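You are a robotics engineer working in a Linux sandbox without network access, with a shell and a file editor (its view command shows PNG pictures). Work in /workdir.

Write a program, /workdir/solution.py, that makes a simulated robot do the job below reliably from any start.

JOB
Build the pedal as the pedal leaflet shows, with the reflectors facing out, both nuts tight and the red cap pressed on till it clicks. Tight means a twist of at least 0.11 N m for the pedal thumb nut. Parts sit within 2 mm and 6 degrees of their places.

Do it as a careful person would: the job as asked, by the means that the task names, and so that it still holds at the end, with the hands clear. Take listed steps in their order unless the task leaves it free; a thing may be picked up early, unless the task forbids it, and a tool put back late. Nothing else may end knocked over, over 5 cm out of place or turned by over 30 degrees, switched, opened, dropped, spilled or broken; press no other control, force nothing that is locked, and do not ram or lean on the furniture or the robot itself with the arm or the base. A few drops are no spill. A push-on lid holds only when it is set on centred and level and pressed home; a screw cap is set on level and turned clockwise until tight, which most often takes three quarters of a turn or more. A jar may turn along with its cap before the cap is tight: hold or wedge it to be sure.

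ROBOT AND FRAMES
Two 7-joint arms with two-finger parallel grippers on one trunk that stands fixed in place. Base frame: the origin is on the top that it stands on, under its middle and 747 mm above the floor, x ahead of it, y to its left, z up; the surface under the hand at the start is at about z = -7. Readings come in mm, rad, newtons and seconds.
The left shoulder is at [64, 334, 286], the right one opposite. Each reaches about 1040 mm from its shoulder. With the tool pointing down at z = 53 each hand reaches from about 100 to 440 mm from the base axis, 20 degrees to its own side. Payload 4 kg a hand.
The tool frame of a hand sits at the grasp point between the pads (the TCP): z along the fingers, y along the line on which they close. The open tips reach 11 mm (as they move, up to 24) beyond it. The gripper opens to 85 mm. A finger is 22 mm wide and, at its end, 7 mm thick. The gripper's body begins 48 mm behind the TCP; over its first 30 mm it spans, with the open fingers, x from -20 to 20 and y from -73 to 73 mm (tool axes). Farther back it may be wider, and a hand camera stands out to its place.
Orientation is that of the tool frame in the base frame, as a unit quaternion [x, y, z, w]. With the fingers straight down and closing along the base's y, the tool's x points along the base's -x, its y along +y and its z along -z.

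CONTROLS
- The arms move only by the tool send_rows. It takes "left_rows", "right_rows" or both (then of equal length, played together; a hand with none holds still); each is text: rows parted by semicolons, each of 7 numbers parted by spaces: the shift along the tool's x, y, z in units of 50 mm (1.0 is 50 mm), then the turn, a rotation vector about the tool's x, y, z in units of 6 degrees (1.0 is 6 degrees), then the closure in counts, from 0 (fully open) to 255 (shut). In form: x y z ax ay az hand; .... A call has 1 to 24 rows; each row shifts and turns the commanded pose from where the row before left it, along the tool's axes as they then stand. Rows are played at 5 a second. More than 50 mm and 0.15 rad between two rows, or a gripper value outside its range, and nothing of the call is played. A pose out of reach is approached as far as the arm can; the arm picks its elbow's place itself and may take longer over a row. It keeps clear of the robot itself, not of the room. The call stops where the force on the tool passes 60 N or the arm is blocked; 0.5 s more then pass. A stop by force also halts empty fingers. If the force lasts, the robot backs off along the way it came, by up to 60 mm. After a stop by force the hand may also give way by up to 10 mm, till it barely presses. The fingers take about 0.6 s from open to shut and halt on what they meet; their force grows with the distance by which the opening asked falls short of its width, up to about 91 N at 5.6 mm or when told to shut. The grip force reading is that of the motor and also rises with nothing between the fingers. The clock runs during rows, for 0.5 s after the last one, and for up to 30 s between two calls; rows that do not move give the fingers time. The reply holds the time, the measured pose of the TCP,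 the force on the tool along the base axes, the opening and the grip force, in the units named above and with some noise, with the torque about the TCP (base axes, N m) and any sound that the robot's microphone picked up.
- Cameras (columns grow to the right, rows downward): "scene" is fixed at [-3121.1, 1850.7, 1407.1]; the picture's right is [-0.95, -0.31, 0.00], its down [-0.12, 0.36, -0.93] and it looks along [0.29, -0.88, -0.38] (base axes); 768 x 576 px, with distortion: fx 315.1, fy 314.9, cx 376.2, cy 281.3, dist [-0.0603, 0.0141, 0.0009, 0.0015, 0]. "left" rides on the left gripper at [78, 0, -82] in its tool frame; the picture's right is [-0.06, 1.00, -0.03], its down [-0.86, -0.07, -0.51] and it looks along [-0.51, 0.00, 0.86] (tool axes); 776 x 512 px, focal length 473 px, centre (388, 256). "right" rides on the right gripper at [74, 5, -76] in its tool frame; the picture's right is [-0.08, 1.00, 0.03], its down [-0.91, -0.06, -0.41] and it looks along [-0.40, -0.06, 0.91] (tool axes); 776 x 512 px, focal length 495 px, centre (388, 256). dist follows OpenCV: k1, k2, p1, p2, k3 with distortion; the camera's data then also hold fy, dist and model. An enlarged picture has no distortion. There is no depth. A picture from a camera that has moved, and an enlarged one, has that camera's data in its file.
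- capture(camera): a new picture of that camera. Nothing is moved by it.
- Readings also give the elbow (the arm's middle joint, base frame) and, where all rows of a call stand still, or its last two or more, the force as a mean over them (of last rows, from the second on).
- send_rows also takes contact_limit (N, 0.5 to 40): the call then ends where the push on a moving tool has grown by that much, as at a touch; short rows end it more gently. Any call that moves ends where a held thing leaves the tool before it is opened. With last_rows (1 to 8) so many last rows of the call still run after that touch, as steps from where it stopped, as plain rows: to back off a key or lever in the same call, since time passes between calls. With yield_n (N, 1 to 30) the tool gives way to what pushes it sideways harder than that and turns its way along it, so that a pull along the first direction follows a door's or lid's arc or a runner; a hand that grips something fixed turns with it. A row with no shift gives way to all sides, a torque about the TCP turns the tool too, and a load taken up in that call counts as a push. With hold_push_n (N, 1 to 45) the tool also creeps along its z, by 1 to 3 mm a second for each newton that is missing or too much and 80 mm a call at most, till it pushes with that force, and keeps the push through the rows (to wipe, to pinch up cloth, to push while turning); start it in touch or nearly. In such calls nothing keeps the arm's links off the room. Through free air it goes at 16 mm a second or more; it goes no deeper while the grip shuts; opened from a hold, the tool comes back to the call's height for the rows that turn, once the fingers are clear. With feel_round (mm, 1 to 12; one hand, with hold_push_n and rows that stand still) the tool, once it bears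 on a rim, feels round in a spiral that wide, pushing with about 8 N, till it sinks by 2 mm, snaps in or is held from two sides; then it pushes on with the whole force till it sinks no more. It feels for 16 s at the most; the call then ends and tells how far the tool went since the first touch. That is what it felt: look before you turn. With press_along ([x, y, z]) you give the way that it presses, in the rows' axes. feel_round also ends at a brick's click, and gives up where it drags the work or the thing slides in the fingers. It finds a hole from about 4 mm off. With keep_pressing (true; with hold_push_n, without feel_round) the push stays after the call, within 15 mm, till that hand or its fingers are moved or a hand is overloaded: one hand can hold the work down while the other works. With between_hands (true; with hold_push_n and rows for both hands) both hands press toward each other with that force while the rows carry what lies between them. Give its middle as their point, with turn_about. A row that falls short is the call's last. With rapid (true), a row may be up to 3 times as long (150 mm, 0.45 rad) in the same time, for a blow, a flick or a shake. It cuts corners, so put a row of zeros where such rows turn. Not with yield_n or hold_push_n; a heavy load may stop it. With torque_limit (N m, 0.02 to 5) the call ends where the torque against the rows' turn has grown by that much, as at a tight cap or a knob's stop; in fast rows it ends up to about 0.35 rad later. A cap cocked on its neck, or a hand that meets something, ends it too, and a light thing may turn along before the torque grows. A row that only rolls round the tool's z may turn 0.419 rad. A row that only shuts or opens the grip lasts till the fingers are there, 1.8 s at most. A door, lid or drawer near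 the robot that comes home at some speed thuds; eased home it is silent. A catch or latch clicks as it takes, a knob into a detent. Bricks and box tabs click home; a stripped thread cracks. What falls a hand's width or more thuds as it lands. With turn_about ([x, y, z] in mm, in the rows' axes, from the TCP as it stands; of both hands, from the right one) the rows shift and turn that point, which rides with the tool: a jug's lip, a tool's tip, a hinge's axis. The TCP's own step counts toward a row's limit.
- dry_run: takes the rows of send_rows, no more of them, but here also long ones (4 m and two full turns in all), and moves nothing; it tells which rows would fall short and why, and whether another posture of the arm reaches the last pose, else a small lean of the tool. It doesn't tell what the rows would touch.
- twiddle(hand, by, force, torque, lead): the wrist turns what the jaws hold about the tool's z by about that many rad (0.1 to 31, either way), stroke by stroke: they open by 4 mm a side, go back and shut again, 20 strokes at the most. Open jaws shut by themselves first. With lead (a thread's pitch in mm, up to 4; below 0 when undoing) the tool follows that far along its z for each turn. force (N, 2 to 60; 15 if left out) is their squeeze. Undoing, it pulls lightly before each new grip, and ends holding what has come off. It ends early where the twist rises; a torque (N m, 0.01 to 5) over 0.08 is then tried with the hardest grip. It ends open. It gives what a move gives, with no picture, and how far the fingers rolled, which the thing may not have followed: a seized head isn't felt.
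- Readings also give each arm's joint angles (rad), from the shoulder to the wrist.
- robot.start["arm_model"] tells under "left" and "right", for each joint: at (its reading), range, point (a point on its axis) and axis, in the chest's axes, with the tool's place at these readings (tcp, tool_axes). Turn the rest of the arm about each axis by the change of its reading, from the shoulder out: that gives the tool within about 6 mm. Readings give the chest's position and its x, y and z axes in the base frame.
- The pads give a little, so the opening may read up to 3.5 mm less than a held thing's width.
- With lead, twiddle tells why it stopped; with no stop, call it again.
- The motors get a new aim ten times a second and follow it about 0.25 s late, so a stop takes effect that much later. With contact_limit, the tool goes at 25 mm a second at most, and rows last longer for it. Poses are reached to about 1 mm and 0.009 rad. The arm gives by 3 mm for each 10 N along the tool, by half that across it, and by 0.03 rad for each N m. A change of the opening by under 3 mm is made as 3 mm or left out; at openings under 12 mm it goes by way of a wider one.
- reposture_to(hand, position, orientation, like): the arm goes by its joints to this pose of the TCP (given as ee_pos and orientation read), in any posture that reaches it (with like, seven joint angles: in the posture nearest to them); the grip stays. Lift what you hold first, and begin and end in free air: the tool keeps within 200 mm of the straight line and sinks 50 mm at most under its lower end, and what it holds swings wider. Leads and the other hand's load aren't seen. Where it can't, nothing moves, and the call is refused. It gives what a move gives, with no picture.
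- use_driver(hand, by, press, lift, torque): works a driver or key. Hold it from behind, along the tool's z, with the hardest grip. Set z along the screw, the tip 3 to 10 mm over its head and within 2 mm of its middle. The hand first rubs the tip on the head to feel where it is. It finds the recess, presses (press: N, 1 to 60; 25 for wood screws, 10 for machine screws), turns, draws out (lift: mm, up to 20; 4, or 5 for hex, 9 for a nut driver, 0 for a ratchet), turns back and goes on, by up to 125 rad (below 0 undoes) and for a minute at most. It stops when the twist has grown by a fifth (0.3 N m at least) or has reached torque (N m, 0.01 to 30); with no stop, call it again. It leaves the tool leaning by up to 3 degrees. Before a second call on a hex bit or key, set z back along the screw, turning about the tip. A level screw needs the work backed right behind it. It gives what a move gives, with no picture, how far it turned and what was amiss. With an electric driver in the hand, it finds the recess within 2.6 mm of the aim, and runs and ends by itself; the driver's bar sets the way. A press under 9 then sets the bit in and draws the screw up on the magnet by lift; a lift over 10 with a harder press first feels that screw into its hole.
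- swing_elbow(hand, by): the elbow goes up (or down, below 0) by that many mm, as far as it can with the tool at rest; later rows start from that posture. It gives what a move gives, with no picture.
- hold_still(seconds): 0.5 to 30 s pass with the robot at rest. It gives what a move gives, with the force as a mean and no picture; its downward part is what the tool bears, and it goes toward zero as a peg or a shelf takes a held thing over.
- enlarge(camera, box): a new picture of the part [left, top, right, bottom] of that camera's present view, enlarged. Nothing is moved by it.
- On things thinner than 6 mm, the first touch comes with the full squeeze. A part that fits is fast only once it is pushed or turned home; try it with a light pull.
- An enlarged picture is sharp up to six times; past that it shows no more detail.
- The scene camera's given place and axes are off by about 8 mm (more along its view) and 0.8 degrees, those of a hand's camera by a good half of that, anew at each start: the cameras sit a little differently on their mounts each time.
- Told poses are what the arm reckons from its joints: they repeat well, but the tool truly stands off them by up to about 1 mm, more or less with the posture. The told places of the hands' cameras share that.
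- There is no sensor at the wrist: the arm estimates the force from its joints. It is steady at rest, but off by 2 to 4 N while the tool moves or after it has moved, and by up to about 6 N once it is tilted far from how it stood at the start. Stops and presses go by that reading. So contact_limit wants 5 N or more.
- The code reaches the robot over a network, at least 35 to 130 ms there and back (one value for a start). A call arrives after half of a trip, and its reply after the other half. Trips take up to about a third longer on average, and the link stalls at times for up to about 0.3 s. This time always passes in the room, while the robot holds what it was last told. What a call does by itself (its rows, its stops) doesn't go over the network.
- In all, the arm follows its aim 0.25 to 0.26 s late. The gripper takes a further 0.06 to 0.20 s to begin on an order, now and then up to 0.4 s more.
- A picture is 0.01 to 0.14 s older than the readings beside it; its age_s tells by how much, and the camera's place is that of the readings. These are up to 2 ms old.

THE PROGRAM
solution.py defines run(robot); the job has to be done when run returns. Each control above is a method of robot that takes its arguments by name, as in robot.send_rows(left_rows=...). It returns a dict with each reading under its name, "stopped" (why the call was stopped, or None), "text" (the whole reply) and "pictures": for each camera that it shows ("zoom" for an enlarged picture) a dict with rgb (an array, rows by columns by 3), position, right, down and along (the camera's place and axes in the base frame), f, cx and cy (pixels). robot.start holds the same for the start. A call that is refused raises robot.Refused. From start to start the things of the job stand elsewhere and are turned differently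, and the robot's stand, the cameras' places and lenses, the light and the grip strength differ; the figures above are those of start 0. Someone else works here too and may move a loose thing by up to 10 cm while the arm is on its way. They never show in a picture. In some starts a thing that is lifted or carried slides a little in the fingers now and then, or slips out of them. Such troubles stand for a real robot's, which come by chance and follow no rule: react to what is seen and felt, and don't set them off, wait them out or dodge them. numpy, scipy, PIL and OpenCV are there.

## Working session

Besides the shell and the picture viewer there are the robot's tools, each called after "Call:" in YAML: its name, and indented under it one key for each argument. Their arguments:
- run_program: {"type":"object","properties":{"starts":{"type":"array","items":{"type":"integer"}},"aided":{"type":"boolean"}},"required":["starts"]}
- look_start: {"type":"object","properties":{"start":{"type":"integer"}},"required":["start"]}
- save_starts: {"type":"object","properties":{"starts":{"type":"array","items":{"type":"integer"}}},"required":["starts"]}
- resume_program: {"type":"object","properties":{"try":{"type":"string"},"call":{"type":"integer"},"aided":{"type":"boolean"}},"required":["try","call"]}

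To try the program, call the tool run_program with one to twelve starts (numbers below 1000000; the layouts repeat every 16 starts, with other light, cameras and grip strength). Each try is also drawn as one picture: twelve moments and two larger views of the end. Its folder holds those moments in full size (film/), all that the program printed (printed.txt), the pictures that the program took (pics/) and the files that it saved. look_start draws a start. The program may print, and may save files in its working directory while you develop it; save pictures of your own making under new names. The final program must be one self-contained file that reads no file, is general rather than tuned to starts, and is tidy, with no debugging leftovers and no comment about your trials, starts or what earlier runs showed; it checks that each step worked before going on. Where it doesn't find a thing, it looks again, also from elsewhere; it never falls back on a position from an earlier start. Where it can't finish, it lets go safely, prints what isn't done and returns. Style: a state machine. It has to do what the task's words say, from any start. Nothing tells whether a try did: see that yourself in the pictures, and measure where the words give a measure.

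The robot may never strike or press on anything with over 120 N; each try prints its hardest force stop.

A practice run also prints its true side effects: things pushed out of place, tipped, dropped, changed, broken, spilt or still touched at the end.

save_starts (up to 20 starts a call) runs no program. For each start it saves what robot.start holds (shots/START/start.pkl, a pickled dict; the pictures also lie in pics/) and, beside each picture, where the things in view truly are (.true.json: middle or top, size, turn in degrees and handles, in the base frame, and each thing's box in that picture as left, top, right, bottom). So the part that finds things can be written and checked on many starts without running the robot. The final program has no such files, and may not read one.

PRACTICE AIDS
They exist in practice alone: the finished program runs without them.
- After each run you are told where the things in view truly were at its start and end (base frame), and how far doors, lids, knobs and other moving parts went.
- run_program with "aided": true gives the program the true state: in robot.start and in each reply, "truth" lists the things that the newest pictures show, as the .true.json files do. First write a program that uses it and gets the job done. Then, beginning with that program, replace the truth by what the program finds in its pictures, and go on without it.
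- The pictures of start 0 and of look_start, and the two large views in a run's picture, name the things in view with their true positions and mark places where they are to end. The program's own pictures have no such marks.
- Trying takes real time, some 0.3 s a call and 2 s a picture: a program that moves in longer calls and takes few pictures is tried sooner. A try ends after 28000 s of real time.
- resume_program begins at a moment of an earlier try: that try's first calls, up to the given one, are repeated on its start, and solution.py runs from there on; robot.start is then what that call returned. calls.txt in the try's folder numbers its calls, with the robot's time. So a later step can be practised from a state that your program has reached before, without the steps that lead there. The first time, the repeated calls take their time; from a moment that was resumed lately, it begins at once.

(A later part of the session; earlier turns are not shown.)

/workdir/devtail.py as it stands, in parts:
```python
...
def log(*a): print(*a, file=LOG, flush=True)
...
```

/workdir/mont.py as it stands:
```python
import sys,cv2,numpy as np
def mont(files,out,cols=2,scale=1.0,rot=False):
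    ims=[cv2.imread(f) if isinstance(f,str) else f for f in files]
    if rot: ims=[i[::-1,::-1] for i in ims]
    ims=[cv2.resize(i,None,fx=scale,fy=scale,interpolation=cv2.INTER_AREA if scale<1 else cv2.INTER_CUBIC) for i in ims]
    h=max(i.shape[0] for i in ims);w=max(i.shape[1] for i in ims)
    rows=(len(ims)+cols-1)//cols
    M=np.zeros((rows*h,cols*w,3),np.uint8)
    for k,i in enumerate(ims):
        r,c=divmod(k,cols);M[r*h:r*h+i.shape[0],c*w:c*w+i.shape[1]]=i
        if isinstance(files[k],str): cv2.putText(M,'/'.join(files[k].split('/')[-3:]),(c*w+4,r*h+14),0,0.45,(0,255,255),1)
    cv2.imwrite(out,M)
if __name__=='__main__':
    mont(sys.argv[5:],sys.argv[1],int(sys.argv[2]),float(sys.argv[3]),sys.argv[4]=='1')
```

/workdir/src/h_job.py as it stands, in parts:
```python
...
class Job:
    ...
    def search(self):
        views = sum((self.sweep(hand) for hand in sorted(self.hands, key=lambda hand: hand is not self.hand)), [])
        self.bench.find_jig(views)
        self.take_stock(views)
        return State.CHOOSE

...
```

```bash
cd /workdir && cat rep.sh lg.py mv.py && sh rep.sh 034 | cut -c1-220 | head -70
```

```text
# rep.sh PREFIX: anomalies of all runs with that prefix
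cd /workdir; R=$(ls runs | grep "^$1")
python3 lg.py $R | grep -v "^[a-z ]* t[0-9]*: \(SURVE@0 \)\?PICK@[0-9]* CARRY@[0-9]* INSER@[0-9]* \(PRESS@[0-9]* \|TIGHT@[0-9]* \)\?CHECK@[0-9]*$" | grep -v '^ *$\|TEST DROP\|WITHD\|is built' | cut -c1-170
for r in $R; do grep -H "leant on\|thud\|crack" runs/$r/moves.txt | sed -E "s/runs\///; s/\/moves.txt//; s/send_ro //; s/F \[[^]]*\]//; s/'head pan[^']*'//; s/'hardest[^']*'//" | cut -c1-210 | head -4; done
# lg.py RUN.. : compact log: state trail and anomalies
import sys,re
for r in sys.argv[1:]:
    print('==',r); line=''; last=None
    for l in open(f'runs/{r}/log.txt'):
        l=l.rstrip()
        m=re.match(r'([A-Z_]+) (.*) call (\d+) t(\d+)',l)
        show=False
        if m:
            if m[2]!=last: print(line) if line else 0; line='%s t%s:'%(m[2],m[4]); last=m[2]
            if m[1]!='CHOOSE': line+=' %s@%s'%(m[1][:5],m[3])
            continue
        if '>>' in l: show='is home' not in l
        elif l.startswith('    plan'): show='STAGE' in l or not re.search(r'pitch-?(0|10) ',l)
        elif l.startswith('        '): show=float(re.search(r' m([\d.]+)',l)[1])<.33
        elif re.match(r'    (confirm|study|follow_|find_on|find_in)',l):
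            mer=float(re.search(r' m(-?[\d.]+)',l)[1]); e=re.search(r'err\[([^\]]*)\]',l); d=re.search(r' d\[([^\]]*)\] r\[([^\]]*)\]',l)
            show=mer<.45 or 'study' in l or e and max(abs(float(v)) for v in e[1].split())>1.6 or d and (max(abs(float(v)) for v in d[1].split())>1.5 or max(abs(float(v)) for v in d[2].split())>3)
        else: show=not l.startswith('    ')
        if show: print(line) if line.strip() else 0; line='  '; print('     ',re.sub(r' +',' ',l)[:190])
    print(line)
import sys,re
# mv.py RUN a-b [a-b..]
L=open(f'runs/{sys.argv[1]}/moves.txt').read().split('\n')
R=[tuple(map(int,a.split('-'))) for a in sys.argv[2:]]; n=0
for l in L:
    m=re.match(r'(\d+) ',l)
    if m: n=int(m[1])
    if any(a<=n<=b for a,b in R) and (m or l.startswith('#')) and 'every row is in reach' not in l:
        l=l.replace('the force on the tool changed by as much as was asked','TOUCH').replace('send_ro ','').replace("'contact_limit': ",'cl').replace(', ',' ')
        l=re.sub(r'; the commanded pose now[^"\]]*','',l)
        if 'twiddle' not in l and 'Q' not in __import__('os').environ: l=re.sub(r' q \[[^\]]*\]','',l)
        print(l[:340])
== 034_start16
second tread block t316: PICK@171 CARRY@183
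       find_in_hand #38 0.0s tread block m0.63 d[-0.18 -0.22 1.57] r[ 0.94 -0.26 -0.32] | err[ 0.4 0.9 -0.6] yaw95 tilt1 sz-0.002
   INSER@186 CHECK@191
second thumb nut t648: PICK@286
       plan left [ 153.66 -290.12 20.83] head15 pitch-20 w18.2 open30 cost8 seat
       confirm #56 0.1s thumb nut m0.32 [ 149.72 -290.98 -6.84] yaw0.0 tilt[0. 0.] | err[-1.3 0. -1.9] yaw92 tilt90 moved[-1.3 -0.2 0.1]
   CARRY@299
       find_in_hand #58 0.0s thumb nut m0.44 d[-0.58 0.15 0.41] r[ -0.19 -19.15 0. ] | err[ 0.5 2.6 -1.8] yaw-8 tilt90 sz-0.002
   INSER@302 TIGHT@307
       >> tighten: the fingers met something beside the nut
   RECOV@318 CHECK@320
       find_on_jig #59 0.2s second thumb nut m0.00 [ 0.16 -0.3 -0.83] yaw0.0 tilt[ 0.2 -0.2] | err[-4.7 55.5 -0.8] yaw158 tilt0
       find_on_jig #60 0.2s second thumb nut m0.00 [ 0.18 0.26 -0.81] yaw-0.0 tilt[0.4 0.3] | err[-5.4 55.7 -0.8] yaw158 tilt0
       >> check: the second thumb nut is not on the jig
   SEARC@327 INSPE@357
       study #74 0.5s thumb nut m0.75 [310.84 -75.5 13.58] yaw-178.3 tilt[-1.7 57.3] | err[-0.4 0.4 -0.4] yaw2 tilt90
   PICK@363
       plan right [310.23 -55.34 29.41] head92 pitch-38 w18.2 open30 cost18 STAGE
   SET_D@372 PICK@381
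       confirm #78 0.1s thumb nut m0.69 [301.56 1.25 7.15] yaw30.0 tilt[-0. -0.] | err[ 0.6 -0.8 2.1] yaw143 tilt0 moved[ 0.9 -0.8 -0. ]
   CARRY@393 INSER@396 TIGHT@401 CHECK@414
== 034_start17
lower bearing t0: SURVE@0
       barrel m0.32 [ 213.38 -417.81 8.58] yaw5.3 tilt[ 5.3 -57. ]
   PICK@57 CARRY@70 INSER@73 CHECK@78
barrel t146: INSPE@81
       study #25 1.2s barrel m0.56 [ 213.39 -418.25 8.86] yaw4.7 tilt[ 4.7 -57.1] | err[ 0.8 -0. 0.9] yaw-175 tilt90
   PICK@91
       plan right [ 220.83 -480.3 24.33] head95 pitch54 w23.2 open35 cost57 seat
   CARRY@100
       find_in_hand #28 0.0s barrel m0.61 d[ 0.12 -2.24 -0.19] r[-0.99 -0.3 0.01] | err[0.2 0.6 0.1] yaw-120 tilt2 sz0.003
   INSER@103 PRESS@113 CHECK@121
first reflector t372: PICK@200 CARRY@208
       find_in_hand #44 0.0s reflector m0.53 d[-0.98 -0.76 3.01] r[ 0.17 -2.81 -0.18] | err[-0.2 -0.7 -3.3] yaw98 tilt1 sz-0.006
   INSER@211 CHECK@219
       >> check: the second reflector stands 1.8 mm high
   PRESS@243 CHECK@250
== 034_start20
second thumb nut t810: INSPE@279
       study #57 0.7s thumb nut m0.73 [ 146.87 -171.89 2.4 ] yaw-126.2 tilt[-46.2 33.8] | err[0.4 0.1 1.4] yaw-126 tilt90
   PICK@286
       plan left [ 141.74 -167.39 29.68] head-126 pitch-10 w13.6 open26 cost43 STAGE
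       >> pick: the fingers closed to 10.4 mm, not on the thumb nut
   RECOV@293 INSPE@295
       study #61 0.7s thumb nut m0.73 [ 146.29 -172.37 2.89] yaw-125.3 tilt[-46.8 33.1] | err[-0.3 -0.4 1.9] yaw-124 tilt90
   PICK@302
       plan left [ 138. -174.6 24. ] head-35 pitch-19 w17.8 open30 cost44 STAGE
       >> pick: the left arm can't follow the planned way
   RECOV@306 INSPE@307
       study #63 0.6s thumb nut m0.74 [ 146.49 -172.15 1.87] yaw-124.5 tilt[-47.2 32.4] | err[-0.1 -0.3 0.9] yaw-124 tilt90
   PICK@314
       plan left [ 137.58 -167.21 26.35] head-180 pitch-10 w19.5 open31 cost54 STAGE
       >> pick: the thumb nut slipped out as it was lifted
   RECOV@323 INSPE@324
       study #67 1.4s thumb nut m0.10 [ 180.77 -221.07 18.61] yaw0.0 tilt[0. 0.] | err[ -27.2 -128.1 -104.2] yaw-28 tilt0
       >> inspect: no thumb nut is where one was thought to be
   SEARC@331 SEARC@359
       thumb nut m0.28 [ 476.06 -473.2 1.98] yaw79.0 tilt[ 56.2 -11. ]
   INSPE@385
       study #93 1.5s thumb nut m0.20 [ 453.35 -411.88 9.09] yaw92.2 tilt[55.3 2.4] | err[ 251.9 -318.6 -108.7] yaw-28 tilt0
       >> inspect: no thumb nut is where one was thought to be
   SEARC@393 SEARC@419 SEARC@445
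       thumb nut m0.15 [ 480.68 -480.03 -2.62] yaw138.6 tilt[29.5 33.4]
   INSPE@471
       study #131 1.7s thumb nut m0.30 [ 452.36 -411.46 4.34] yaw98.1 tilt[56.4 2.1] | err[ 251.1 -318.2 -112.8] yaw-28 tilt0
   PICK@479
       >> pick: there is no room to take the thumb nut
   RECOV@479 INSPE@479
       study #133 1.7s thumb nut m0.23 [ 478.66 -470.28 3.4 ] yaw-85.9 tilt[-56.5 1.1] | err[ 264. -377.1 -111.5] yaw-28 tilt0
```

```bash
cd /workdir && cat dev.py devjob.py devtail.py mk.py ed.py dv.py; ls runs | tail -30
```

```text
import glob,functools,pickle,json,sys,time
for _f in sorted(glob.glob('/workdir/src/*.py')): exec(compile(open(_f).read(),_f,'exec'))
from dv import load,shots
from mont import mont
class FH:
    def __init__(s,name): s.name=name; s.correction=np.eye(4); s.told_mount=None; s.white=np.full(3,130.)
    mount=property(lambda s:s.told_mount@s.correction)
def views(run):
    S=shots(run); H={n:FH(n) for n in ('left','right')}; V=[]
    for n in H:
        M=[inv(frame(d[n+'_ee_pos'],Rotation.from_quat(d[n+'_orientation']).as_matrix()))@camera_pose(d['pic']) for d in S if d['hand']==n]
        if M: H[n].told_mount=frame(np.median([m[:3,3] for m in M],0),Rotation.from_matrix([m[:3,:3] for m in M]).mean().as_matrix())
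    for d in S:
        v=View(d['pic'],H[d['hand']],d[d['hand']+'_finger_gap']); v.d=d; V.append(v)
    return V,H
def draw(view,items,k=1,im=None,crop=None,screens=()):
    im=cv2.resize(view.rgb[:,:,::-1],None,fx=k,fy=k,interpolation=cv2.INTER_CUBIC) if im is None else im
    allp=[]
    for shape,pose in items:
        ch,w=Sight(view,shape,lambda x:inv(view.camera)@pose,screens).visible(None)
        P=(view.project(carry(pose,shape.points[ch]))+.5)*k-.5; allp+=list(P)
        for p in P: cv2.circle(im,(int(p[0]*16),int(p[1]*16)),12,(0,255,0),-1,cv2.LINE_AA,4)
    if crop and allp:
        c=(np.min(allp,0)+np.max(allp,0))/2; r=max(np.ptp(allp,axis=0).max()/2*1.25,20)
        M=np.array([[crop/2/r,0,crop/2-c[0]*crop/2/r],[0,crop/2/r,crop/2-c[1]*crop/2/r]]); im=cv2.warpAffine(im,M,(crop,crop),flags=cv2.INTER_AREA)
    return im
def rectify(view,pose,xr,yr,res,grid=True,gain=1):
    xs=np.arange(xr[0],xr[1],1/res);ys=np.arange(yr[1],yr[0],-1/res)
    G=np.stack([*np.meshgrid(xs,ys),np.zeros((len(ys),len(xs)))],-1)
    im=np.ascontiguousarray(sample(view.rgb,view.project(carry(pose,G)))[:,:,::-1])
    if gain!=1: im=(255*(im/255.)**(1/gain)).astype(np.uint8)
    if grid:
        st=1 if res>=12 else 5
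        for x in range(int(np.ceil(xr[0]/st))*st,int(xr[1])+1,st):
            for y in range(int(np.ceil(yr[0]/st))*st,int(yr[1])+1,st):
                p=(int(round((x-xr[0])*res)),int(round((yr[1]-y)*res))); big=x%(5*st)==0 and y%(5*st)==0
                cv2.circle(im,p,2 if big else 0,(0,255,255) if big else (0,255,0),-1)
                if big: cv2.putText(im,'%d,%d'%(x,y),(p[0]+2,p[1]-2),0,.33,(0,255,255))
    return im
KN={'pedal bearing':BEARING,'pedal barrel':BARREL,'rubber tread block':BLOCK,'pedal reflector':REFLECTOR,'pedal end plate':PLATE,'pedal thumb nut':NUT,'dust cap':CAP}
def oldbench(r,noise=0.):
    C,J,s,T=pickle.load(open('/workdir/CAL.pkl','rb'))[r]; V,H=views(r)
    for n in H: H[n].correction=C[n]@correction_of(noise*np.random.normal(size=6)*[.3,.3,.3,.12,.12,.12])
    b=Bench(J@frame(np.array([0,55,-41.2])*s),s,np.array([[0,0],[60,330],[60,-330.]])); b.jig=J
    for h in H.values(): h.white=b.board_colour([v for v in V if v.hand is h])
    b.map_table(V); return b,V,T
def crops(V,p,n=4,r=45,size=220):
    p=np.array(p,float); out=[]
    for v in sorted([v for v in V if v.shows(p[None])[0]],key=lambda v:np.linalg.norm(v.camera[:3,3]-p)/v.focal)[:n]:
        c=v.project(p); k=size/2/(r*v.focal/np.linalg.norm(v.camera[:3,3]-p))
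        out.append(cv2.warpAffine(np.ascontiguousarray(v.rgb[:,:,::-1]),np.array([[k,0,size/2-k*c[0]],[0,k,size/2-k*c[1]]]),(size,size),flags=cv2.INTER_CUBIC))
    return out+[np.zeros((size,size,3),np.uint8)]*(n-len(out))
def jobrun(run):
    """states and views of a dev run"""
    G=globals(); G.setdefault('Spy',type('Spy',(),{}))
    if 'thaw' not in G: s=open('/workdir/devjob.py').read(); exec(s[s.index('KINDS ='):s.index('STATES =')],G)
    S=pickle.load(open(f'runs/{run}/states.pkl','rb'))
    def at(pic):
        st=[x for x in S if x[1]<=pic][-1]; st=st if st[2]!='survey' else S[S.index(st)+1]
        j=object.__new__(Job); vars(j).update(thaw(st[3],None,{})); j.state=st[2]; return j
    def view(pic,job):
        d=load(glob.glob(f'runs/{run}/s{pic:03d}_*.pkl')[0]); v=View(d['pic'],[h for h in job.hands if h.name==d['hand']][0],d[d['hand']+'_finger_gap']); v.d=d; return v
    return S,at,view

KN={'bearing':'pedal bearing','barrel':'pedal barrel','tread block':'rubber tread block','reflector':'pedal reflector','end plate':'pedal end plate','thumb nut':'pedal thumb nut','red cap':'dust cap','jig':'pedal spindle in its jig'}
def instrument(robot):
    import traceback
    def tr(b, p):
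        c = carry(b.sized(p.pose), p.kind.centre if p.kind is not JIG else [0, 0, 18.55]); T = [t for t in robot.truth or [] if t['name'] == KN[p.kind.name]]
        if not T: return ''
        t = min(T, key=lambda t: np.linalg.norm(t['centre'] - c)); return ' | err%s yaw%d tilt%d' % ((c - t['centre']).round(1), t['yaw'], t['tilt'])
    def ds(b, p): return '%s m%.2f %s%s' % (p.kind.name, p.merit, ps(p.pose), tr(b, p))
    def wrapm(cls, name, fmt):
        f = getattr(cls, name)
        def g(s, *a, **k):
            t = time.process_time(); r = f(s, *a, **k); log('   ', name, '#%d' % (robot.n - 1), '%.1fs' % (time.process_time() - t), fmt(s, r, *a)); return r
        g.__name__ = name; setattr(cls, name, g)
    ref = Bench.refine; fit0 = fit
    def fit1(*a): r = fit0(*a); SZ.append(r[0][-1]); return r
    SZ = []; globals()['fit'] = fit1
    def refine(s, *a, **k): s.last = ref(s, *a, **k); return s.last
    Bench.refine = refine
    wrapm(Bench, 'confirm', lambda s, r, v, p: ds(s, r) + ' moved%s' % (r.pose[:3, 3] - p.pose[:3, 3]).round(1))
    wrapm(Bench, 'study', lambda s, r, *a: ds(s, r))
    wrapm(Bench, 'follow_jig', lambda s, r, *a: ds(s, s.last) + ' sz%.3f' % SZ[-1])
    wrapm(Bench, 'find_jig', lambda s, r, *a: ps(s.jig))
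    wrapm(Bench, 'follow_block', lambda s, r, *a: 'm%.2f ' % s.last.merit + ps(inv(s.jig) @ s.last.pose) + tr(s, s.last))
    wrapm(Bench, 'find_on_jig', lambda s, r, v, st: '%s m%.2f ' % (st.title, r.merit) + ps(inv(s.seat(st)) @ r.pose) + tr(s, r))
    wrapm(Bench, 'find_in_hand', lambda s, r, v, k, h: '%s m%.2f d%s r%s' % (k.name, r.merit, carry(r.pose, k.middle) - carry(h, k.middle), unspin(r.pose[:3, :3] @ h[:3, :3].T)) + tr(s, Part(k, v.tool @ r.pose)) + ' sz%.3f' % SZ[-2])
    wrapm(Bench, 'take_stock', lambda s, r, *a: 'scale %.3f board %s\n' % (s.scale, ps(s.board)) + '\n'.join('        %s m%.2f %s' % (p.kind.name, p.merit, ps(p.pose)) for p in s.loose))
    G = globals(); pg, fb = plan_grasp, fit_camera_to_bench
    def plan(*a):
        g = pg(*a)
        if g is None: return None
        log('    plan', g.hand.name, g.pose[:3, 3], 'head%.0f pitch%.0f w%.1f open%.0f cost%.0f' % (heading_of(g.pose), np.degrees(np.arcsin(g.pose[2, 0])), g.width, g.opening, g.cost), 'seat' if g.to_seat else 'STAGE'); return g
    def fitb(fv, v, *a):
        r = fb(fv, v, *a); log('    cal', v[0].hand.name, v[0].hand.correction[:3, 3], '->', r[0][:3, 3], unspin(r[0][:3, :3]), 'board', ps(r[1]), 'jig', ps(r[2]), 's%.4f' % r[3]); return r
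    G['plan_grasp'], G['fit_camera_to_bench'] = plan, fitb
    pr = print
    def prn(*a, **k):
        if 'file' not in k: log('  >>', *a)
        pr(*a, **k)
    G['print'] = prn
    at = Job.attempt
    def attempt(s, action):
        log(action.__name__.upper(), s.steps[0].title if s.steps else '', 'call', robot.calls, 't%.0f' % robot.last['time_s']); pr('#', action.__name__.upper(), file=robot.full)
        save_state(s, action.__name__, robot)
        return at(s, action)
    Job.attempt = attempt
KINDS = {k.name: k for k in (BEARING, BARREL, BLOCK, REFLECTOR, PLATE, NUT, CAP, JIG)}
def freeze(o, job, memo):
    if isinstance(o, Kind): return ('@kind', o.name)
    if isinstance(o, Step): return ('@step', LEAFLET.index(o))
    if isinstance(o, State): return ('@state', o.name)
    if isinstance(o, Spy): return ('@robot',)
    if isinstance(o, (Part, Bench, Grasp, Hand)):
        if id(o) in memo: return ('@ref', id(o))
        memo.add(id(o)); return ('@obj', id(o), type(o).__name__, [(k, freeze(v, job, memo)) for k, v in vars(o).items() if k not in ('reply', 'last')])
    if isinstance(o, list): return [freeze(v, job, memo) for v in o]
    if isinstance(o, dict): return ('@dict', [(freeze(k, job, memo), freeze(v, job, memo)) for k, v in o.items()])
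    return o
def thaw(o, robot, memo):
    if isinstance(o, list): return [thaw(v, robot, memo) for v in o]
    if isinstance(o, tuple) and o and isinstance(o[0], str) and o[0][0] == '@':
        t = o[0][1:]
        if t == 'obj':
            r = memo[o[1]] = object.__new__(globals()[o[2]])
            for k, v in o[3]: setattr(r, k, thaw(v, robot, memo))
            if o[2] == 'Hand': r.picture_size = np.array([776., 512.])
            return r
        if t == 'dict': return {thaw(k, robot, memo): thaw(v, robot, memo) for k, v in o[1]}
        return robot if t == 'robot' else memo[o[1]] if t == 'ref' else KINDS[o[1]] if t == 'kind' else LEAFLET[o[1]] if t == 'step' else State[o[1]]
    return o
STATES = []
def save_state(job, name, robot):
    STATES.append((robot.calls, robot.n, name, freeze(vars(job), job, set())))
    pickle.dump(STATES, open('states.pkl', 'wb'))
RESUME = None
def run(robot):
    import traceback
    robot = Spy(robot); instrument(robot)
    try:
        if RESUME:
            import base64, zlib
            name, st = pickle.loads(zlib.decompress(base64.b64decode(RESUME)))
            job = object.__new__(Job); vars(job).update(thaw(st, robot, {}))
            for h in job.hands: h.read(robot.start); vars(h).setdefault('barred', [])
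            if 'experiment' in globals(): name = experiment(job, robot)
            if name: job.run(State[name.upper()])
        else:
            Job(robot).run()
    except Exception:
        log(traceback.format_exc()); raise

# ---------------- development harness
import pickle, time
np.set_printoptions(precision=2, suppress=True, linewidth=220)
LOG = open('log.txt', 'w')
def log(*a): print(*a, file=LOG, flush=True)
def short(h):
    r = h.reply
    return 'p%s F%s Tz%.2f gap%.1f sq%.0f %s' % (h.pose[:3, 3], h.force, r[h.name + '_ft_torque'][2], h.gap, h.squeeze, [l[:150] for l in r['text'].split('\n') if not l.startswith(('left_', 'right_', 'chest', 'time_s')) and 'joints allow' not in l] or '')
def ps(P): return '%s yaw%.1f tilt%s' % (P[:3, 3], bearing_of(P[:3, 0]), np.degrees(P[:2, 2]).round(1))
class Spy:
    def __init__(s, robot):
        s.r = robot; s.start = robot.start; s.Refused = robot.Refused; s.n = 0; s.calls = 0; s.last = robot.start; s.truth = robot.start.get('truth'); s.full = open('moves.txt', 'w')
    def __getattr__(s, name):
        f = getattr(s.r, name)
        def call(**k):
            r = f(**k); s.calls += 1
            if name in ('capture', 'enlarge'):
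                pic = dict(list(r['pictures'].values())[0]); pic['rgb'] = cv2.imencode('.png', pic['rgb'], [cv2.IMWRITE_PNG_COMPRESSION, 1])[1]
                d = {a: v for a, v in s.last.items() if a not in ('pictures', 'arm_model')}
                s.truth = d['truth'] = r.get('truth'); d['pic'] = pic; d['hand'] = k['camera']; d['box'] = k.get('box')
                pickle.dump(d, open('s%03d_%s.pkl' % (s.n, k['camera']), 'wb')); s.n += 1
                print(s.calls, name, 'pic', s.n - 1, file=s.full, flush=True)
            elif name == 'dry_run':
                print(s.calls, name, r['text'][:300], file=s.full, flush=True)
            else:
                s.last = r
                h = k.get('hand') or ('left' if 'left_rows' in k else 'right')
                rows = k.get(h + '_rows', '')
                print(s.calls, 't%.0f' % r['time_s'], name[:7], h[0], rows.count(';') + 1, rows.split(' ')[-1], {a: b for a, b in k.items() if 'rows' not in a and a not in ('hand', 'position', 'orientation', 'like')} or '', r[h + '_ee_pos'], 'F', r[h + '_wrist_force'], 'g', r[h + '_finger_gap'], r[h + '_gripper_force'], 'q', np.array(r[h + '_joint angles']),
                      [l[:220] for l in r['text'].split('\n') if not l.startswith(('left_', 'right_', 'chest', 'time_s')) and 'joints allow' not in l] or '', file=s.full, flush=True)
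            return r
        return call
# mk.py [final] | mk.py RUN CALL [exp.py]
import sys,glob,pickle,base64,zlib
s=''.join(open(f).read() for f in sorted(glob.glob('src/*.py')))
a=sys.argv[1:]
if a!=['final']:
    s+=open('devtail.py').read()+open('devjob.py').read()
    if len(a)>=2:
        st=[x for x in pickle.load(open(f'runs/{a[0]}/states.pkl','rb')) if x[0]==int(a[1])][0]; print('resume in',st[2])
        s+='RESUME=%r\n'%base64.b64encode(zlib.compress(pickle.dumps(st[2:])))
    if len(a) in (1,3): s+=open(a[-1]).read()
compile(s,'solution.py','exec'); open('solution.py','w').write(s)
def sub(f,*pairs):
    s=open(f).read()
    for a,b in zip(pairs[::2],pairs[1::2]):
        assert s.count(a)==1,(f,a,s.count(a)); s=s.replace(a,b)
    open(f,'w').write(s)
def between(f,a,b,new):
    s=open(f).read(); assert s.count(a)==1,(f,a,s.count(a)); i=s.index(a); j=s.index(b,i+1) if b else len(s)
    open(f,'w').write(s[:i]+new+s[j:])
import pickle,glob,cv2,numpy as np,json,sys
from mont import mont
np.set_printoptions(precision=2,suppress=True,linewidth=200)
def load(f):
    d=pickle.load(open(f,'rb'))
    if d['pic']['rgb'].ndim<3: d['pic']['rgb']=cv2.imdecode(d['pic']['rgb'],1)
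    d['file']=f
    return d
def shots(run): return [load(f) for f in sorted(glob.glob(f'runs/{run}/s[0-9]*.pkl'))]
def bgr(d):
    im=np.ascontiguousarray(d['pic']['rgb'][:,:,::-1]); cv2.putText(im,d['file'][5:-4],(4,14),0,0.45,(0,255,255),1); return im
if __name__=='__main__':
    # dv.py cols scale run idx,idx,.. [run idx,..]
    ims=[]
    for run,idx in zip(sys.argv[3::2],sys.argv[4::2]):
        fs=sorted(glob.glob(f'runs/{run}/s[0-9]*.pkl'))
        ims+=[bgr(load(fs[int(i)])) for i in idx.split(',')] if idx!='all' else [bgr(load(f)) for f in fs]
    mont(ims,'v/a.png',int(sys.argv[1]),float(sys.argv[2]))
026_start7
026_start8
027_start8
028_start8
029_start18
029_start21
029_start22
029_start25
029_start26
030_start27
030_start29
030_start30
031_start19
031_start31
031_start34
031_start41
031_start43
031_start45
031_start46
032_start35
032_start36
032_start37
032_start38
032_start39
032_start40
033_start38
034_start16
034_start17
034_start20
034_start49
```

```bash
cd /workdir && python3 lg.py 034_start49 | tail -22 | cut -c1-200; for r in 034_start16 034_start17 034_start20 034_start49; do grep -H "leant on\|thud\|crack" runs/$r/moves.txt | cut -c1-300 | head -4; done
```

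```text
       find_in_hand #28 0.0s barrel m0.64 d[ 0.23 -1.81 -0.14] r[-2.6 0.41 0.01] | err[-0.3 1. 0.8] yaw-84 tilt4 sz0.001
   INSER@104 PRESS@115 CHECK@122
upper bearing t226: PICK@125 CARRY@137 INSER@140 PRESS@145 CHECK@152
first tread block t275: PICK@155 CARRY@167 INSER@170 CHECK@175
second tread block t320: PICK@178 CARRY@186 INSER@189 CHECK@194
first reflector t358: PICK@197 CARRY@205 INSER@208 CHECK@213
second reflector t386: PICK@216 CARRY@224 INSER@227 CHECK@232
end plate t412: PICK@235 CARRY@247 INSER@250 CHECK@255
first thumb nut t451: PICK@258 CARRY@266 INSER@269 TIGHT@276
       >> tighten: the fingers met something beside the nut
   RECOV@279 CHECK@281
       follow_jig #57 0.0s jig m0.23 [216.16 -66.82 46.63] yaw-92.1 tilt[-0. 0.] | err[10.2 0.2 -0.1] yaw-93 tilt0 sz-0.003
       >> check: the jig was not where it had been
   RECOV@290 CHECK@291
       find_on_jig #60 0.2s first thumb nut m0.73 [-0.44 -0.98 2.51] yaw-0.0 tilt[-0.6 -0.2] | err[-0.5 1. -1.9] yaw-172 tilt0
       >> check: the first thumb nut stands 2.5 mm high
   TIGHT@294 CHECK@306
second thumb nut t731: PICK@309 CARRY@317 INSER@320 TIGHT@324 CHECK@337
red cap t957: PICK@340 CARRY@348 INSER@351 PRESS@355 CHECK@363
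 t993: WITHD@366 PARK@366
       >> The pedal is built.
  
runs/034_start16/moves.txt:311 t721 twiddle l 1  {'by': 16, 'force': 20, 'torque': 0.22, 'lead': 0.8} [204.4, -78.5, 143.3] F [-1.1, -1.7, 0.2] g 4.3 34.5 q [-1.39 -0.62 -2.26  1.79 -0.57  1.   -0.19] ['heard: thud', 'fingers rolled: 2.269', 'strokes: 2', 'stopped: the grip shut on nothing']
```

```bash
cd /workdir && python3 dv.py 3 0.55 034_start20 56,57,58,59,64,65 && python3 mv.py 034_start20 286-293 314-323
```

```text
286 enlarge pic 57
# PICK
288 t827 l 24 178  [141.2 -167.7 163.9] F [1.0 -0.2 1.0] g 25.7 0.1 
289 enlarge pic 58
290 t830 l 7 178  [141.5 -168.2 55.6] F [-0.4 -1.0 2.2] g 25.7 0.0 
291 enlarge pic 59
292 t832 l 6 178 {cl8} [141.4 -168.2 29.8] F [1.0 0.4 5.5] g 25.7 0.0 
293 t833 l 1 226  [142.0 -169.0 30.5] F [-1.4 1.6 7.1] g 10.4 6.6 
# RECOVER
314 enlarge pic 63
# PICK
316 t876 l 4 161  [137.6 -167.2 163.7] F [0.4 -0.9 1.0] g 32.0 0.1 
317 enlarge pic 64
318 t878 l 7 161  [137.1 -167.7 51.2] F [0.4 -0.5 2.8] g 32.0 0.0 
319 enlarge pic 65
320 t880 l 6 161 {cl8} [136.7 -167.9 26.0] F [1.0 -0.7 7.1] g 32.0 0.0 
321 t881 l 1 209  [136.3 -170.2 26.9] F [0.7 -2.3 5.6] g 19.2 28.3 
322 t883 l 11 209  [136.8 -167.5 116.7] F [0.6 -2.2 0.0] g 14.8 0.7 ['stopped in row 7 (left hand): the held thing left the tool; the commanded pose is now the measured one']
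323 t884 l 5 209  [138.3 -167.8 171.7] F [-0.5 -1.4 -1.8] g 14.8 0.0 
# RECOVER
```

View /workdir/v/a.png

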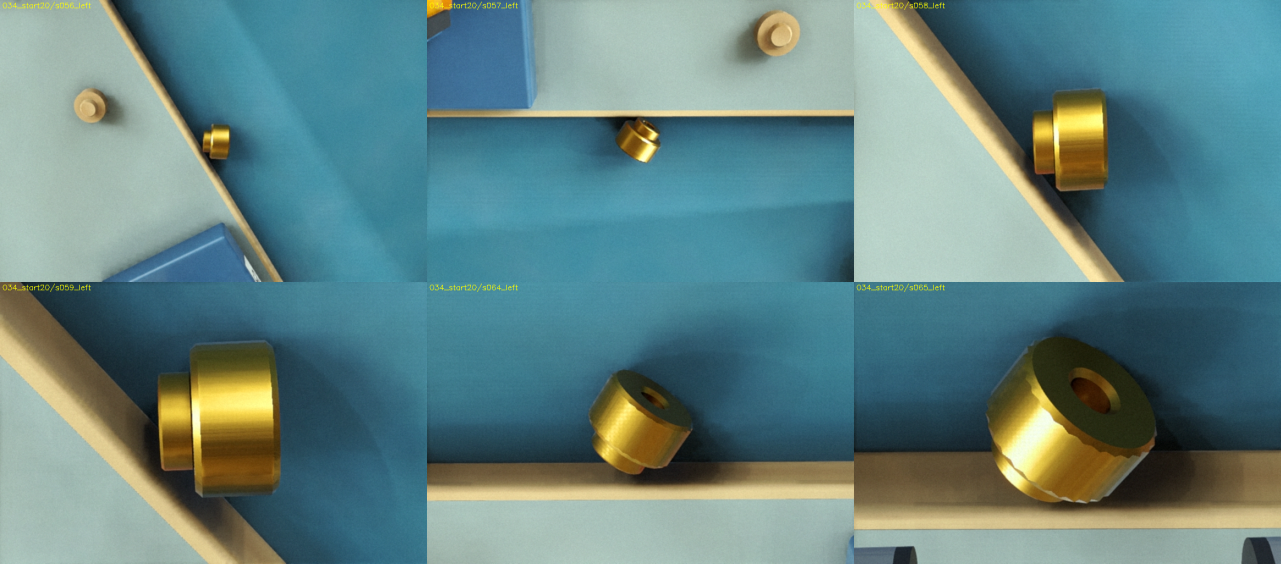

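```bash
cd /workdir && python3 mv.py 034_start49 262-281 && grep -n "first thumb" -A6 runs/034_start49/log.txt | sed -n 1,40p | cut -c1-200; python3 dv.py 3 0.55 034_start49 55,56,57
```

```text
262 t457 l 7 168  [288.3 -275.1 59.4] F [-0.7 1.5 0.4] g 29.3 0.0 
263 enlarge pic 55
264 t459 l 6 168 {cl8} [288.3 -275.2 33.8] F [-1.5 0.3 0.2] g 29.3 0.1 
265 t460 l 1 216  [288.5 -275.0 34.7] F [-1.3 0.6 -0.4] g 17.6 35.3 
266 t462 l 10 216  [288.1 -275.1 164.7] F [-2.4 0.3 -2.3] g 17.6 35.4 
# CARRY
268 t464 l 7 216  [217.2 -92.2 164.8] F [-1.1 0.1 -1.6] g 17.6 35.4 
269 enlarge pic 56
# INSERT
270 t466 l 3 216  [217.8 -91.9 150.4] F [-1.6 0.2 -1.0] g 17.6 35.6 
271 t468 l 11 216 {cl7} [217.7 -92.1 145.5] F [-1.6 1.9 0.4] g 17.6 35.2 ["stopped in row 10 (left hand): TOUCH"]
272 t486 l 5 216 {'hold_push_n': 12 'press_along': [-0.0011756461305147152 -0.00992901136757836 0.9999500150454714] 'feel_round': 3} [211.8 -93.8 140.1] F [-0.4 0.2 3.4] g 17.6 35.7 ['the left tool went since the first touch: [-6.0 -2.1 -0.1]']
273 t487 l 2 216  [211.3 -93.2 142.7] F [-0.1 -0.1 -1.5] g 17.6 35.0 
274 t499 l 5 216 {'hold_push_n': 12 'press_along': [-0.002796475400818139 -0.002860486282668054 0.999991998639769] 'feel_round': 3} [205.2 -92.0 140.2] F [0.2 0.0 -1.3] g 17.6 35.3 ['the left tool went since the first touch: [-6.2 1.4 0.0]' 'stopped in row 5 (left hand): it sank and bears again or is held from two sides; the commanded pos
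275 t500 l 1 180  [205.3 -92.0 140.1] F [-0.2 0.4 -1.9] g 25.6 0.2 
276 t502 l 3 180  [204.9 -91.7 161.9] F [-0.8 0.7 -2.5] g 25.6 0.0 
# TIGHTEN
278 t503 l 3 180  [217.8 -92.0 161.4] F [-1.9 -0.1 -0.4] g 25.6 0.1 
279 t504 l 5 180 {cl8} [217.3 -92.3 150.4] F [-2.4 1.1 -0.3] g 25.6 0.1 ["stopped in row 5 (left hand): TOUCH"]
# RECOVER
280 t505 l 1 148  [218.3 -92.1 150.3] F [-2.4 0.3 -0.1] g 35.6 0.0 
281 t506 l 2 148  [218.3 -91.9 161.2] F [-2.6 0.5 -1.4] g 35.6 0.1 
# CHECK
121:CHOOSE first thumb nut call 258 t451
122:PICK first thumb nut call 258 t451
123-    plan left [ 288.18 -275.05   34.71] head-90 pitch-0 w17.1 open29 cost2 seat
124-    confirm #54 0.1s thumb nut m0.72 [ 288.4 -274.9    7.7] yaw-0.0 tilt[-0.  0.] | err[ 0.4  1.1 -0.8] yaw-176 tilt0 moved[0.2 0.1 0. ]
125:CARRY first thumb nut call 266 t462
126-    follow_jig #56 0.0s jig m0.60 [216.61 -65.55  46.64] yaw-87.1 tilt[-0.  0.] | err[-0.4  0.5 -0.1] yaw-87 tilt0 sz-0.003
127-    find_in_hand #56 0.0s thumb nut m0.84 d[ 0.42 -0.11  0.38] r[0.26 0.08 0.  ] | err[ 0.2  0.4 -0.9] yaw-173 tilt0 sz-0.003
128:INSERT first thumb nut call 269 t464
129:TIGHTEN first thumb nut call 276 t502
130-  >> tighten: the fingers met something beside the nut
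131:RECOVER first thumb nut call 279 t504
132:CHECK first thumb nut call 281 t506
133-    follow_jig #57 0.0s jig m0.23 [216.16 -66.82  46.63] yaw-92.1 tilt[-0.  0.] | err[10.2  0.2 -0.1] yaw-93 tilt0 sz-0.003
134-    find_jig #59 0.4s [206.71 -66.33  46.43] yaw-92.5 tilt[ 0. -0.]
135-  >> check: the jig was not where it had been
136:RECOVER first thumb nut call 290 t516
137:CHECK first thumb nut call 291 t517
138-    follow_jig #60 0.0s jig m0.59 [206.61 -66.54  46.64] yaw-92.4 tilt[-0. -0.] | err[ 0.6  0.5 -0.1] yaw-93 tilt0 sz-0.002
139:    find_on_jig #60 0.2s first thumb nut m0.73 [-0.44 -0.98  2.51] yaw-0.0 tilt[-0.6 -0.2] | err[-0.5  1.  -1.9] yaw-172 tilt0
140:  >> check: the first thumb nut stands 2.5 mm high
141:TIGHTEN first thumb nut call 294 t520
142:CHECK first thumb nut call 306 t729
143-    follow_jig #61 0.0s jig m0.65 [206.49 -66.51  46.64] yaw-92.5 tilt[-0. -0.] | err[ 0.5  0.5 -0.1] yaw-93 tilt0 sz-0.002
144:    find_on_jig #61 0.2s first thumb nut m0.78 [ 0.16 -0.08 -0.34] yaw0.0 tilt[-0.5  0.1] | err[ 0.3  0.3 -0.8] yaw-67 tilt0
145:  >> The first thumb nut is home.
146-CHOOSE second thumb nut call 309 t731
147-PICK second thumb nut call 309 t731
148-    plan left [ 417.94 -185.85   24.29] head-60 pitch0 w17.1 open29 cost0 seat
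149-    confirm #62 0.1s thumb nut m0.67 [ 418.22 -185.79   -2.73] yaw0.0 tilt[-0. -0.] | err[ 0.2  0.2 -0.2] yaw86 tilt0 moved[0.3 0.1 0. ]
150-CARRY second thumb nut call 317 t743
151-    follow_jig #64 0.0s jig m0.72 [206.37 -66.78  46.64] yaw-92.5 tilt[-0. -0.] | err[ 0.4  0.2 -0.1] yaw-93 tilt0 sz-0.001
```

View /workdir/v/a.png

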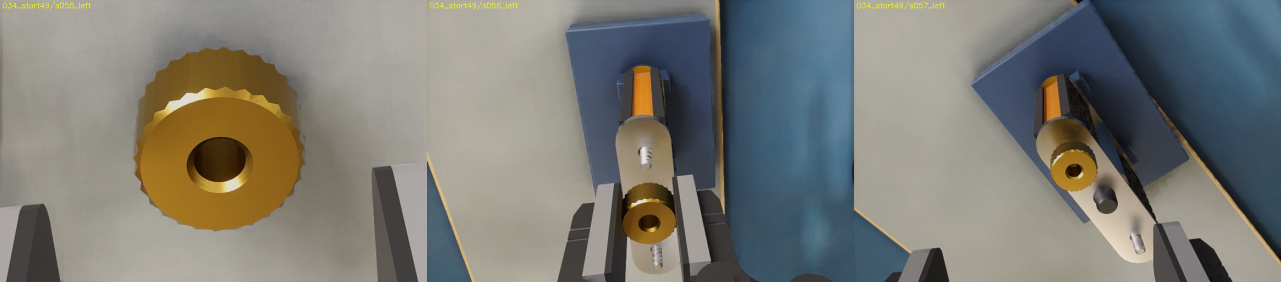

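```bash
cd /workdir && cat > st1.py <<'E'
import re,glob,collections,numpy as np,sys
D=collections.defaultdict(list)
for f in sorted(glob.glob('runs/0*/log.txt')):
    if int(f[5:8])<int(sys.argv[1]): continue
    first=True;n=0
    for l in open(f):
        m=re.match(r'    (confirm|find_in_hand|study) #\d+ \S+ (.*?) m(-?[\d.]+)',l)
        if m:
            t=re.search(r'\| err.* tilt(\d+)',l)
            D[m[1],m[2],'side' if t and 30<int(t[1])<150 and m[1]!='find_in_hand' else 'up'].append(float(m[3]))
        if 'take_stock' in l: n+=1
        m=re.match(r'        (.*?) m(-?[\d.]+)',l)
        if m and n==1: D['survey',m[1],''].append(float(m[2]))
for k in sorted(D): v=np.sort(D[k]); print(k,len(v),v[:7],'med',np.median(v))
E
python3 st1.py 29; grep -h "feel_round" runs/03*/moves.txt runs/029*/moves.txt | sed -E "s/.*(the (left|right) tool went[^']*)'(.*)/\1 \3/" | cut -c1-170
```

```text
('confirm', 'barrel', 'side') 12 [0.46 0.52 0.59 0.6  0.62 0.63 0.67] med 0.65
('confirm', 'barrel', 'up') 26 [0.56 0.58 0.61 0.64 0.65 0.66 0.66] med 0.745
('confirm', 'bearing', 'side') 1 [0.86] med 0.86
('confirm', 'bearing', 'up') 63 [0.82 0.82 0.84 0.85 0.85 0.86 0.86] med 0.89
('confirm', 'end plate', 'up') 22 [0.73 0.73 0.73 0.73 0.74 0.75 0.75] med 0.79
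('confirm', 'red cap', 'side') 3 [0.5  0.54 0.7 ] med 0.54
('confirm', 'red cap', 'up') 22 [0.72 0.76 0.76 0.77 0.78 0.78 0.79] med 0.8
('confirm', 'reflector', 'side') 39 [0. 0. 0. 0. 0. 0. 0.] med 0.0
('confirm', 'reflector', 'up') 46 [0.57 0.59 0.59 0.62 0.63 0.65 0.68] med 0.81
('confirm', 'thumb nut', 'side') 8 [0.32 0.6  0.61 0.61 0.64 0.71 0.73] med 0.625
('confirm', 'thumb nut', 'up') 87 [0.15 0.54 0.54 0.55 0.55 0.56 0.56] med 0.59
('confirm', 'tread block', 'side') 19 [0.   0.21 0.53 0.63 0.66 0.67 0.69] med 0.7
('confirm', 'tread block', 'up') 59 [0.49 0.55 0.6  0.6  0.61 0.62 0.63] med 0.72
('find_in_hand', 'barrel', 'up') 47 [0.06 0.53 0.53 0.6  0.6  0.61 0.62] med 0.72
('find_in_hand', 'bearing', 'up') 48 [0.67 0.68 0.75 0.76 0.77 0.79 0.81] med 0.895
('find_in_hand', 'end plate', 'up') 19 [0.66 0.67 0.67 0.67 0.68 0.69 0.7 ] med 0.73
('find_in_hand', 'red cap', 'up') 21 [0.59 0.63 0.63 0.64 0.68 0.69 0.71] med 0.73
('find_in_hand', 'reflector', 'up') 54 [0.24 0.53 0.61 0.61 0.61 0.63 0.64] med 0.74
('find_in_hand', 'thumb nut', 'up') 50 [0.   0.44 0.54 0.63 0.65 0.65 0.65] med 0.74
('find_in_hand', 'tread block', 'up') 59 [0.46 0.5  0.51 0.53 0.56 0.56 0.57] med 0.64
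('study', 'barrel', 'side') 16 [0.15 0.56 0.6  0.64 0.67 0.68 0.68] med 0.69
('study', 'barrel', 'up') 4 [0.57 0.64 0.7  0.79] med 0.6699999999999999
('study', 'bearing', 'side') 1 [0.84] med 0.84
('study', 'bearing', 'up') 18 [0.67 0.71 0.73 0.74 0.75 0.75 0.77] med 0.83
('study', 'end plate', 'up') 3 [0.77 0.77 0.82] med 0.77
('study', 'red cap', 'side') 3 [0.66 0.66 0.76] med 0.66
('study', 'red cap', 'up') 6 [0.   0.73 0.79 0.81 0.84 0.84] med 0.8
('study', 'reflector', 'side') 39 [0.52 0.54 0.55 0.56 0.56 0.57 0.57] med 0.63
('study', 'reflector', 'up') 5 [0.   0.65 0.84 0.84 0.85] med 0.84
('study', 'thumb nut', 'side') 8 [0.66 0.67 0.73 0.73 0.74 0.74 0.75] med 0.735
('study', 'thumb nut', 'up') 21 [0.1  0.2  0.21 0.23 0.3  0.53 0.66] med 0.72
('study', 'tread block', 'side') 17 [0.48 0.49 0.53 0.62 0.64 0.64 0.64] med 0.71
('study', 'tread block', 'up') 15 [0.67 0.74 0.75 0.76 0.77 0.77 0.78] med 0.78
('survey', 'barrel', '') 25 [0.2  0.23 0.32 0.32 0.35 0.35 0.36] med 0.41
('survey', 'bearing', '') 50 [0.5  0.52 0.53 0.53 0.54 0.54 0.57] med 0.7
('survey', 'end plate', '') 25 [0.39 0.41 0.42 0.45 0.46 0.46 0.46] med 0.51
('survey', 'red cap', '') 25 [0.61 0.63 0.64 0.67 0.69 0.69 0.69] med 0.72
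('survey', 'reflector', '') 50 [0.39 0.39 0.41 0.42 0.42 0.43 0.44] med 0.545
('survey', 'thumb nut', '') 50 [0.47 0.48 0.51 0.52 0.53 0.54 0.54] med 0.66
('survey', 'tread block', '') 50 [0.39 0.47 0.47 0.47 0.47 0.48 0.49] med 0.595
the left tool went since the first touch: [1.2, 3.2, -0.1] , 'stopped in row 5 (left hand): it sank and bears again, or is held from two sides; the commanded pose is now 
the left tool went since the first touch: [-0.5, -1.0, -39.3] , 'stopped in row 5 (left hand): it sank and bears again, or is held from two sides; the commanded pose is n
the left tool went since the first touch: [-1.6, -0.4, -7.7] , 'heard: snap', 'stopped in row 5 (left hand): it sank and bears again, or is held from two sides; the comma
the right tool went since the first touch: [-0.2, 2.6, -13.7] , 'stopped in row 5 (right hand): it sank and bears again, or is held from two sides; the commanded pose is 
the left tool went since the first touch: [0.3, 0.6, 0.0] , 'stopped in row 5 (left hand): it sank and bears again, or is held from two sides; the commanded pose is now t
the right tool went since the first touch: [0.4, -1.1, -0.1] , 'stopped in row 5 (right hand): it sank and bears again, or is held from two sides; the commanded pose is n
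the right tool went since the first touch: [-0.6, -1.2, 0.2] , 'stopped in row 5 (right hand): it sank and bears again, or is held from two sides; the commanded pose is n
the right tool went since the first touch: [0.7, -2.9, -41.4] , 'stopped in row 5 (right hand): it sank and bears again, or is held from two sides; the commanded pose is 
the right tool went since the first touch: [0.5, -1.4, -42.2] , 'stopped in row 5 (right hand): it sank and bears again, or is held from two sides; the commanded pose is 
the left tool went since the first touch: [-0.8, 0.5, -0.2] , 'stopped in row 5 (left hand): it sank and bears again, or is held from two sides; the commanded pose is now
the left tool went since the first touch: [0.6, 0.7, -0.1] , 'stopped in row 5 (left hand): it sank and bears again, or is held from two sides; the commanded pose is now 
the left tool went since the first touch: [-0.5, -0.7, -72.4] , 'stopped in row 5 (left hand): it sank and bears again, or is held from two sides; the commanded pose is n
the left tool went since the first touch: [1.0, 2.5, -63.9] , 'stopped in row 5 (left hand): it sank and bears again, or is held from two sides; the commanded pose is now
the left tool went since the first touch: [-0.9, 0.9, -72.2] , 'head pan, tilt: [-0.489, 0.965]', 'stopped in row 5 (left hand): it sank and bears again, or is held from 
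the left tool went since the first touch: [-0.3, 0.1, -72.2] , 'head pan, tilt: [-0.489, 0.965]', 'stopped in row 5 (left hand): it sank and bears again, or is held from 
the left tool went since the first touch: [0.6, -5.3, -11.3] , 'stopped in row 5 (left hand): it sank and bears again, or is held from two sides; the commanded pose is no
the right tool went since the first touch: [-0.5, 0.1, 0.0] ]
the right tool went since the first touch: [-1.8, 0.1, -2.5] ]
the right tool went since the first touch: [0.7, -1.2, -17.3] , 'stopped in row 5 (right hand): it sank and bears again, or is held from two sides; the commanded pose is 
the right tool went since the first touch: [0.3, -1.5, 0.2] ]
the right tool went since the first touch: [0.1, -1.2, -44.5] , 'stopped in row 5 (right hand): it sank and bears again, or is held from two sides; the commanded pose is 
the left tool went since the first touch: [-6.0, -2.1, -0.1] ]
the left tool went since the first touch: [-6.2, 1.4, 0.0] , 'stopped in row 5 (left hand): it sank and bears again, or is held from two sides; the commanded pose is now 
the left tool went since the first touch: [0.3, 1.0, -10.5] , 'stopped in row 5 (left hand): it sank and bears again, or is held from two sides; the commanded pose is now
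the left tool went since the first touch: [-0.4, 0.2, -7.4] , 'stopped in row 5 (left hand): it sank and bears again, or is held from two sides; the commanded pose is now
the right tool went since the first touch: [-0.2, -0.4, 0.0] , 'stopped in row 5 (right hand): it sank and bears again, or is held from two sides; the commanded pose is n
the right tool went since the first touch: [1.0, 1.4, -7.9] , 'heard: snap', 'stopped in row 5 (right hand): it sank and bears again, or is held from two sides; the comma
the right tool went since the first touch: [-0.3, -5.0, -0.2] , 'stopped in row 5 (right hand): it sank and bears again, or is held from two sides; the commanded pose is 
the left tool went since the first touch: [0.2, 1.2, -1.0] , 'heard: snap', 'stopped in row 5 (left hand): it sank and bears again, or is held from two sides; the command
```

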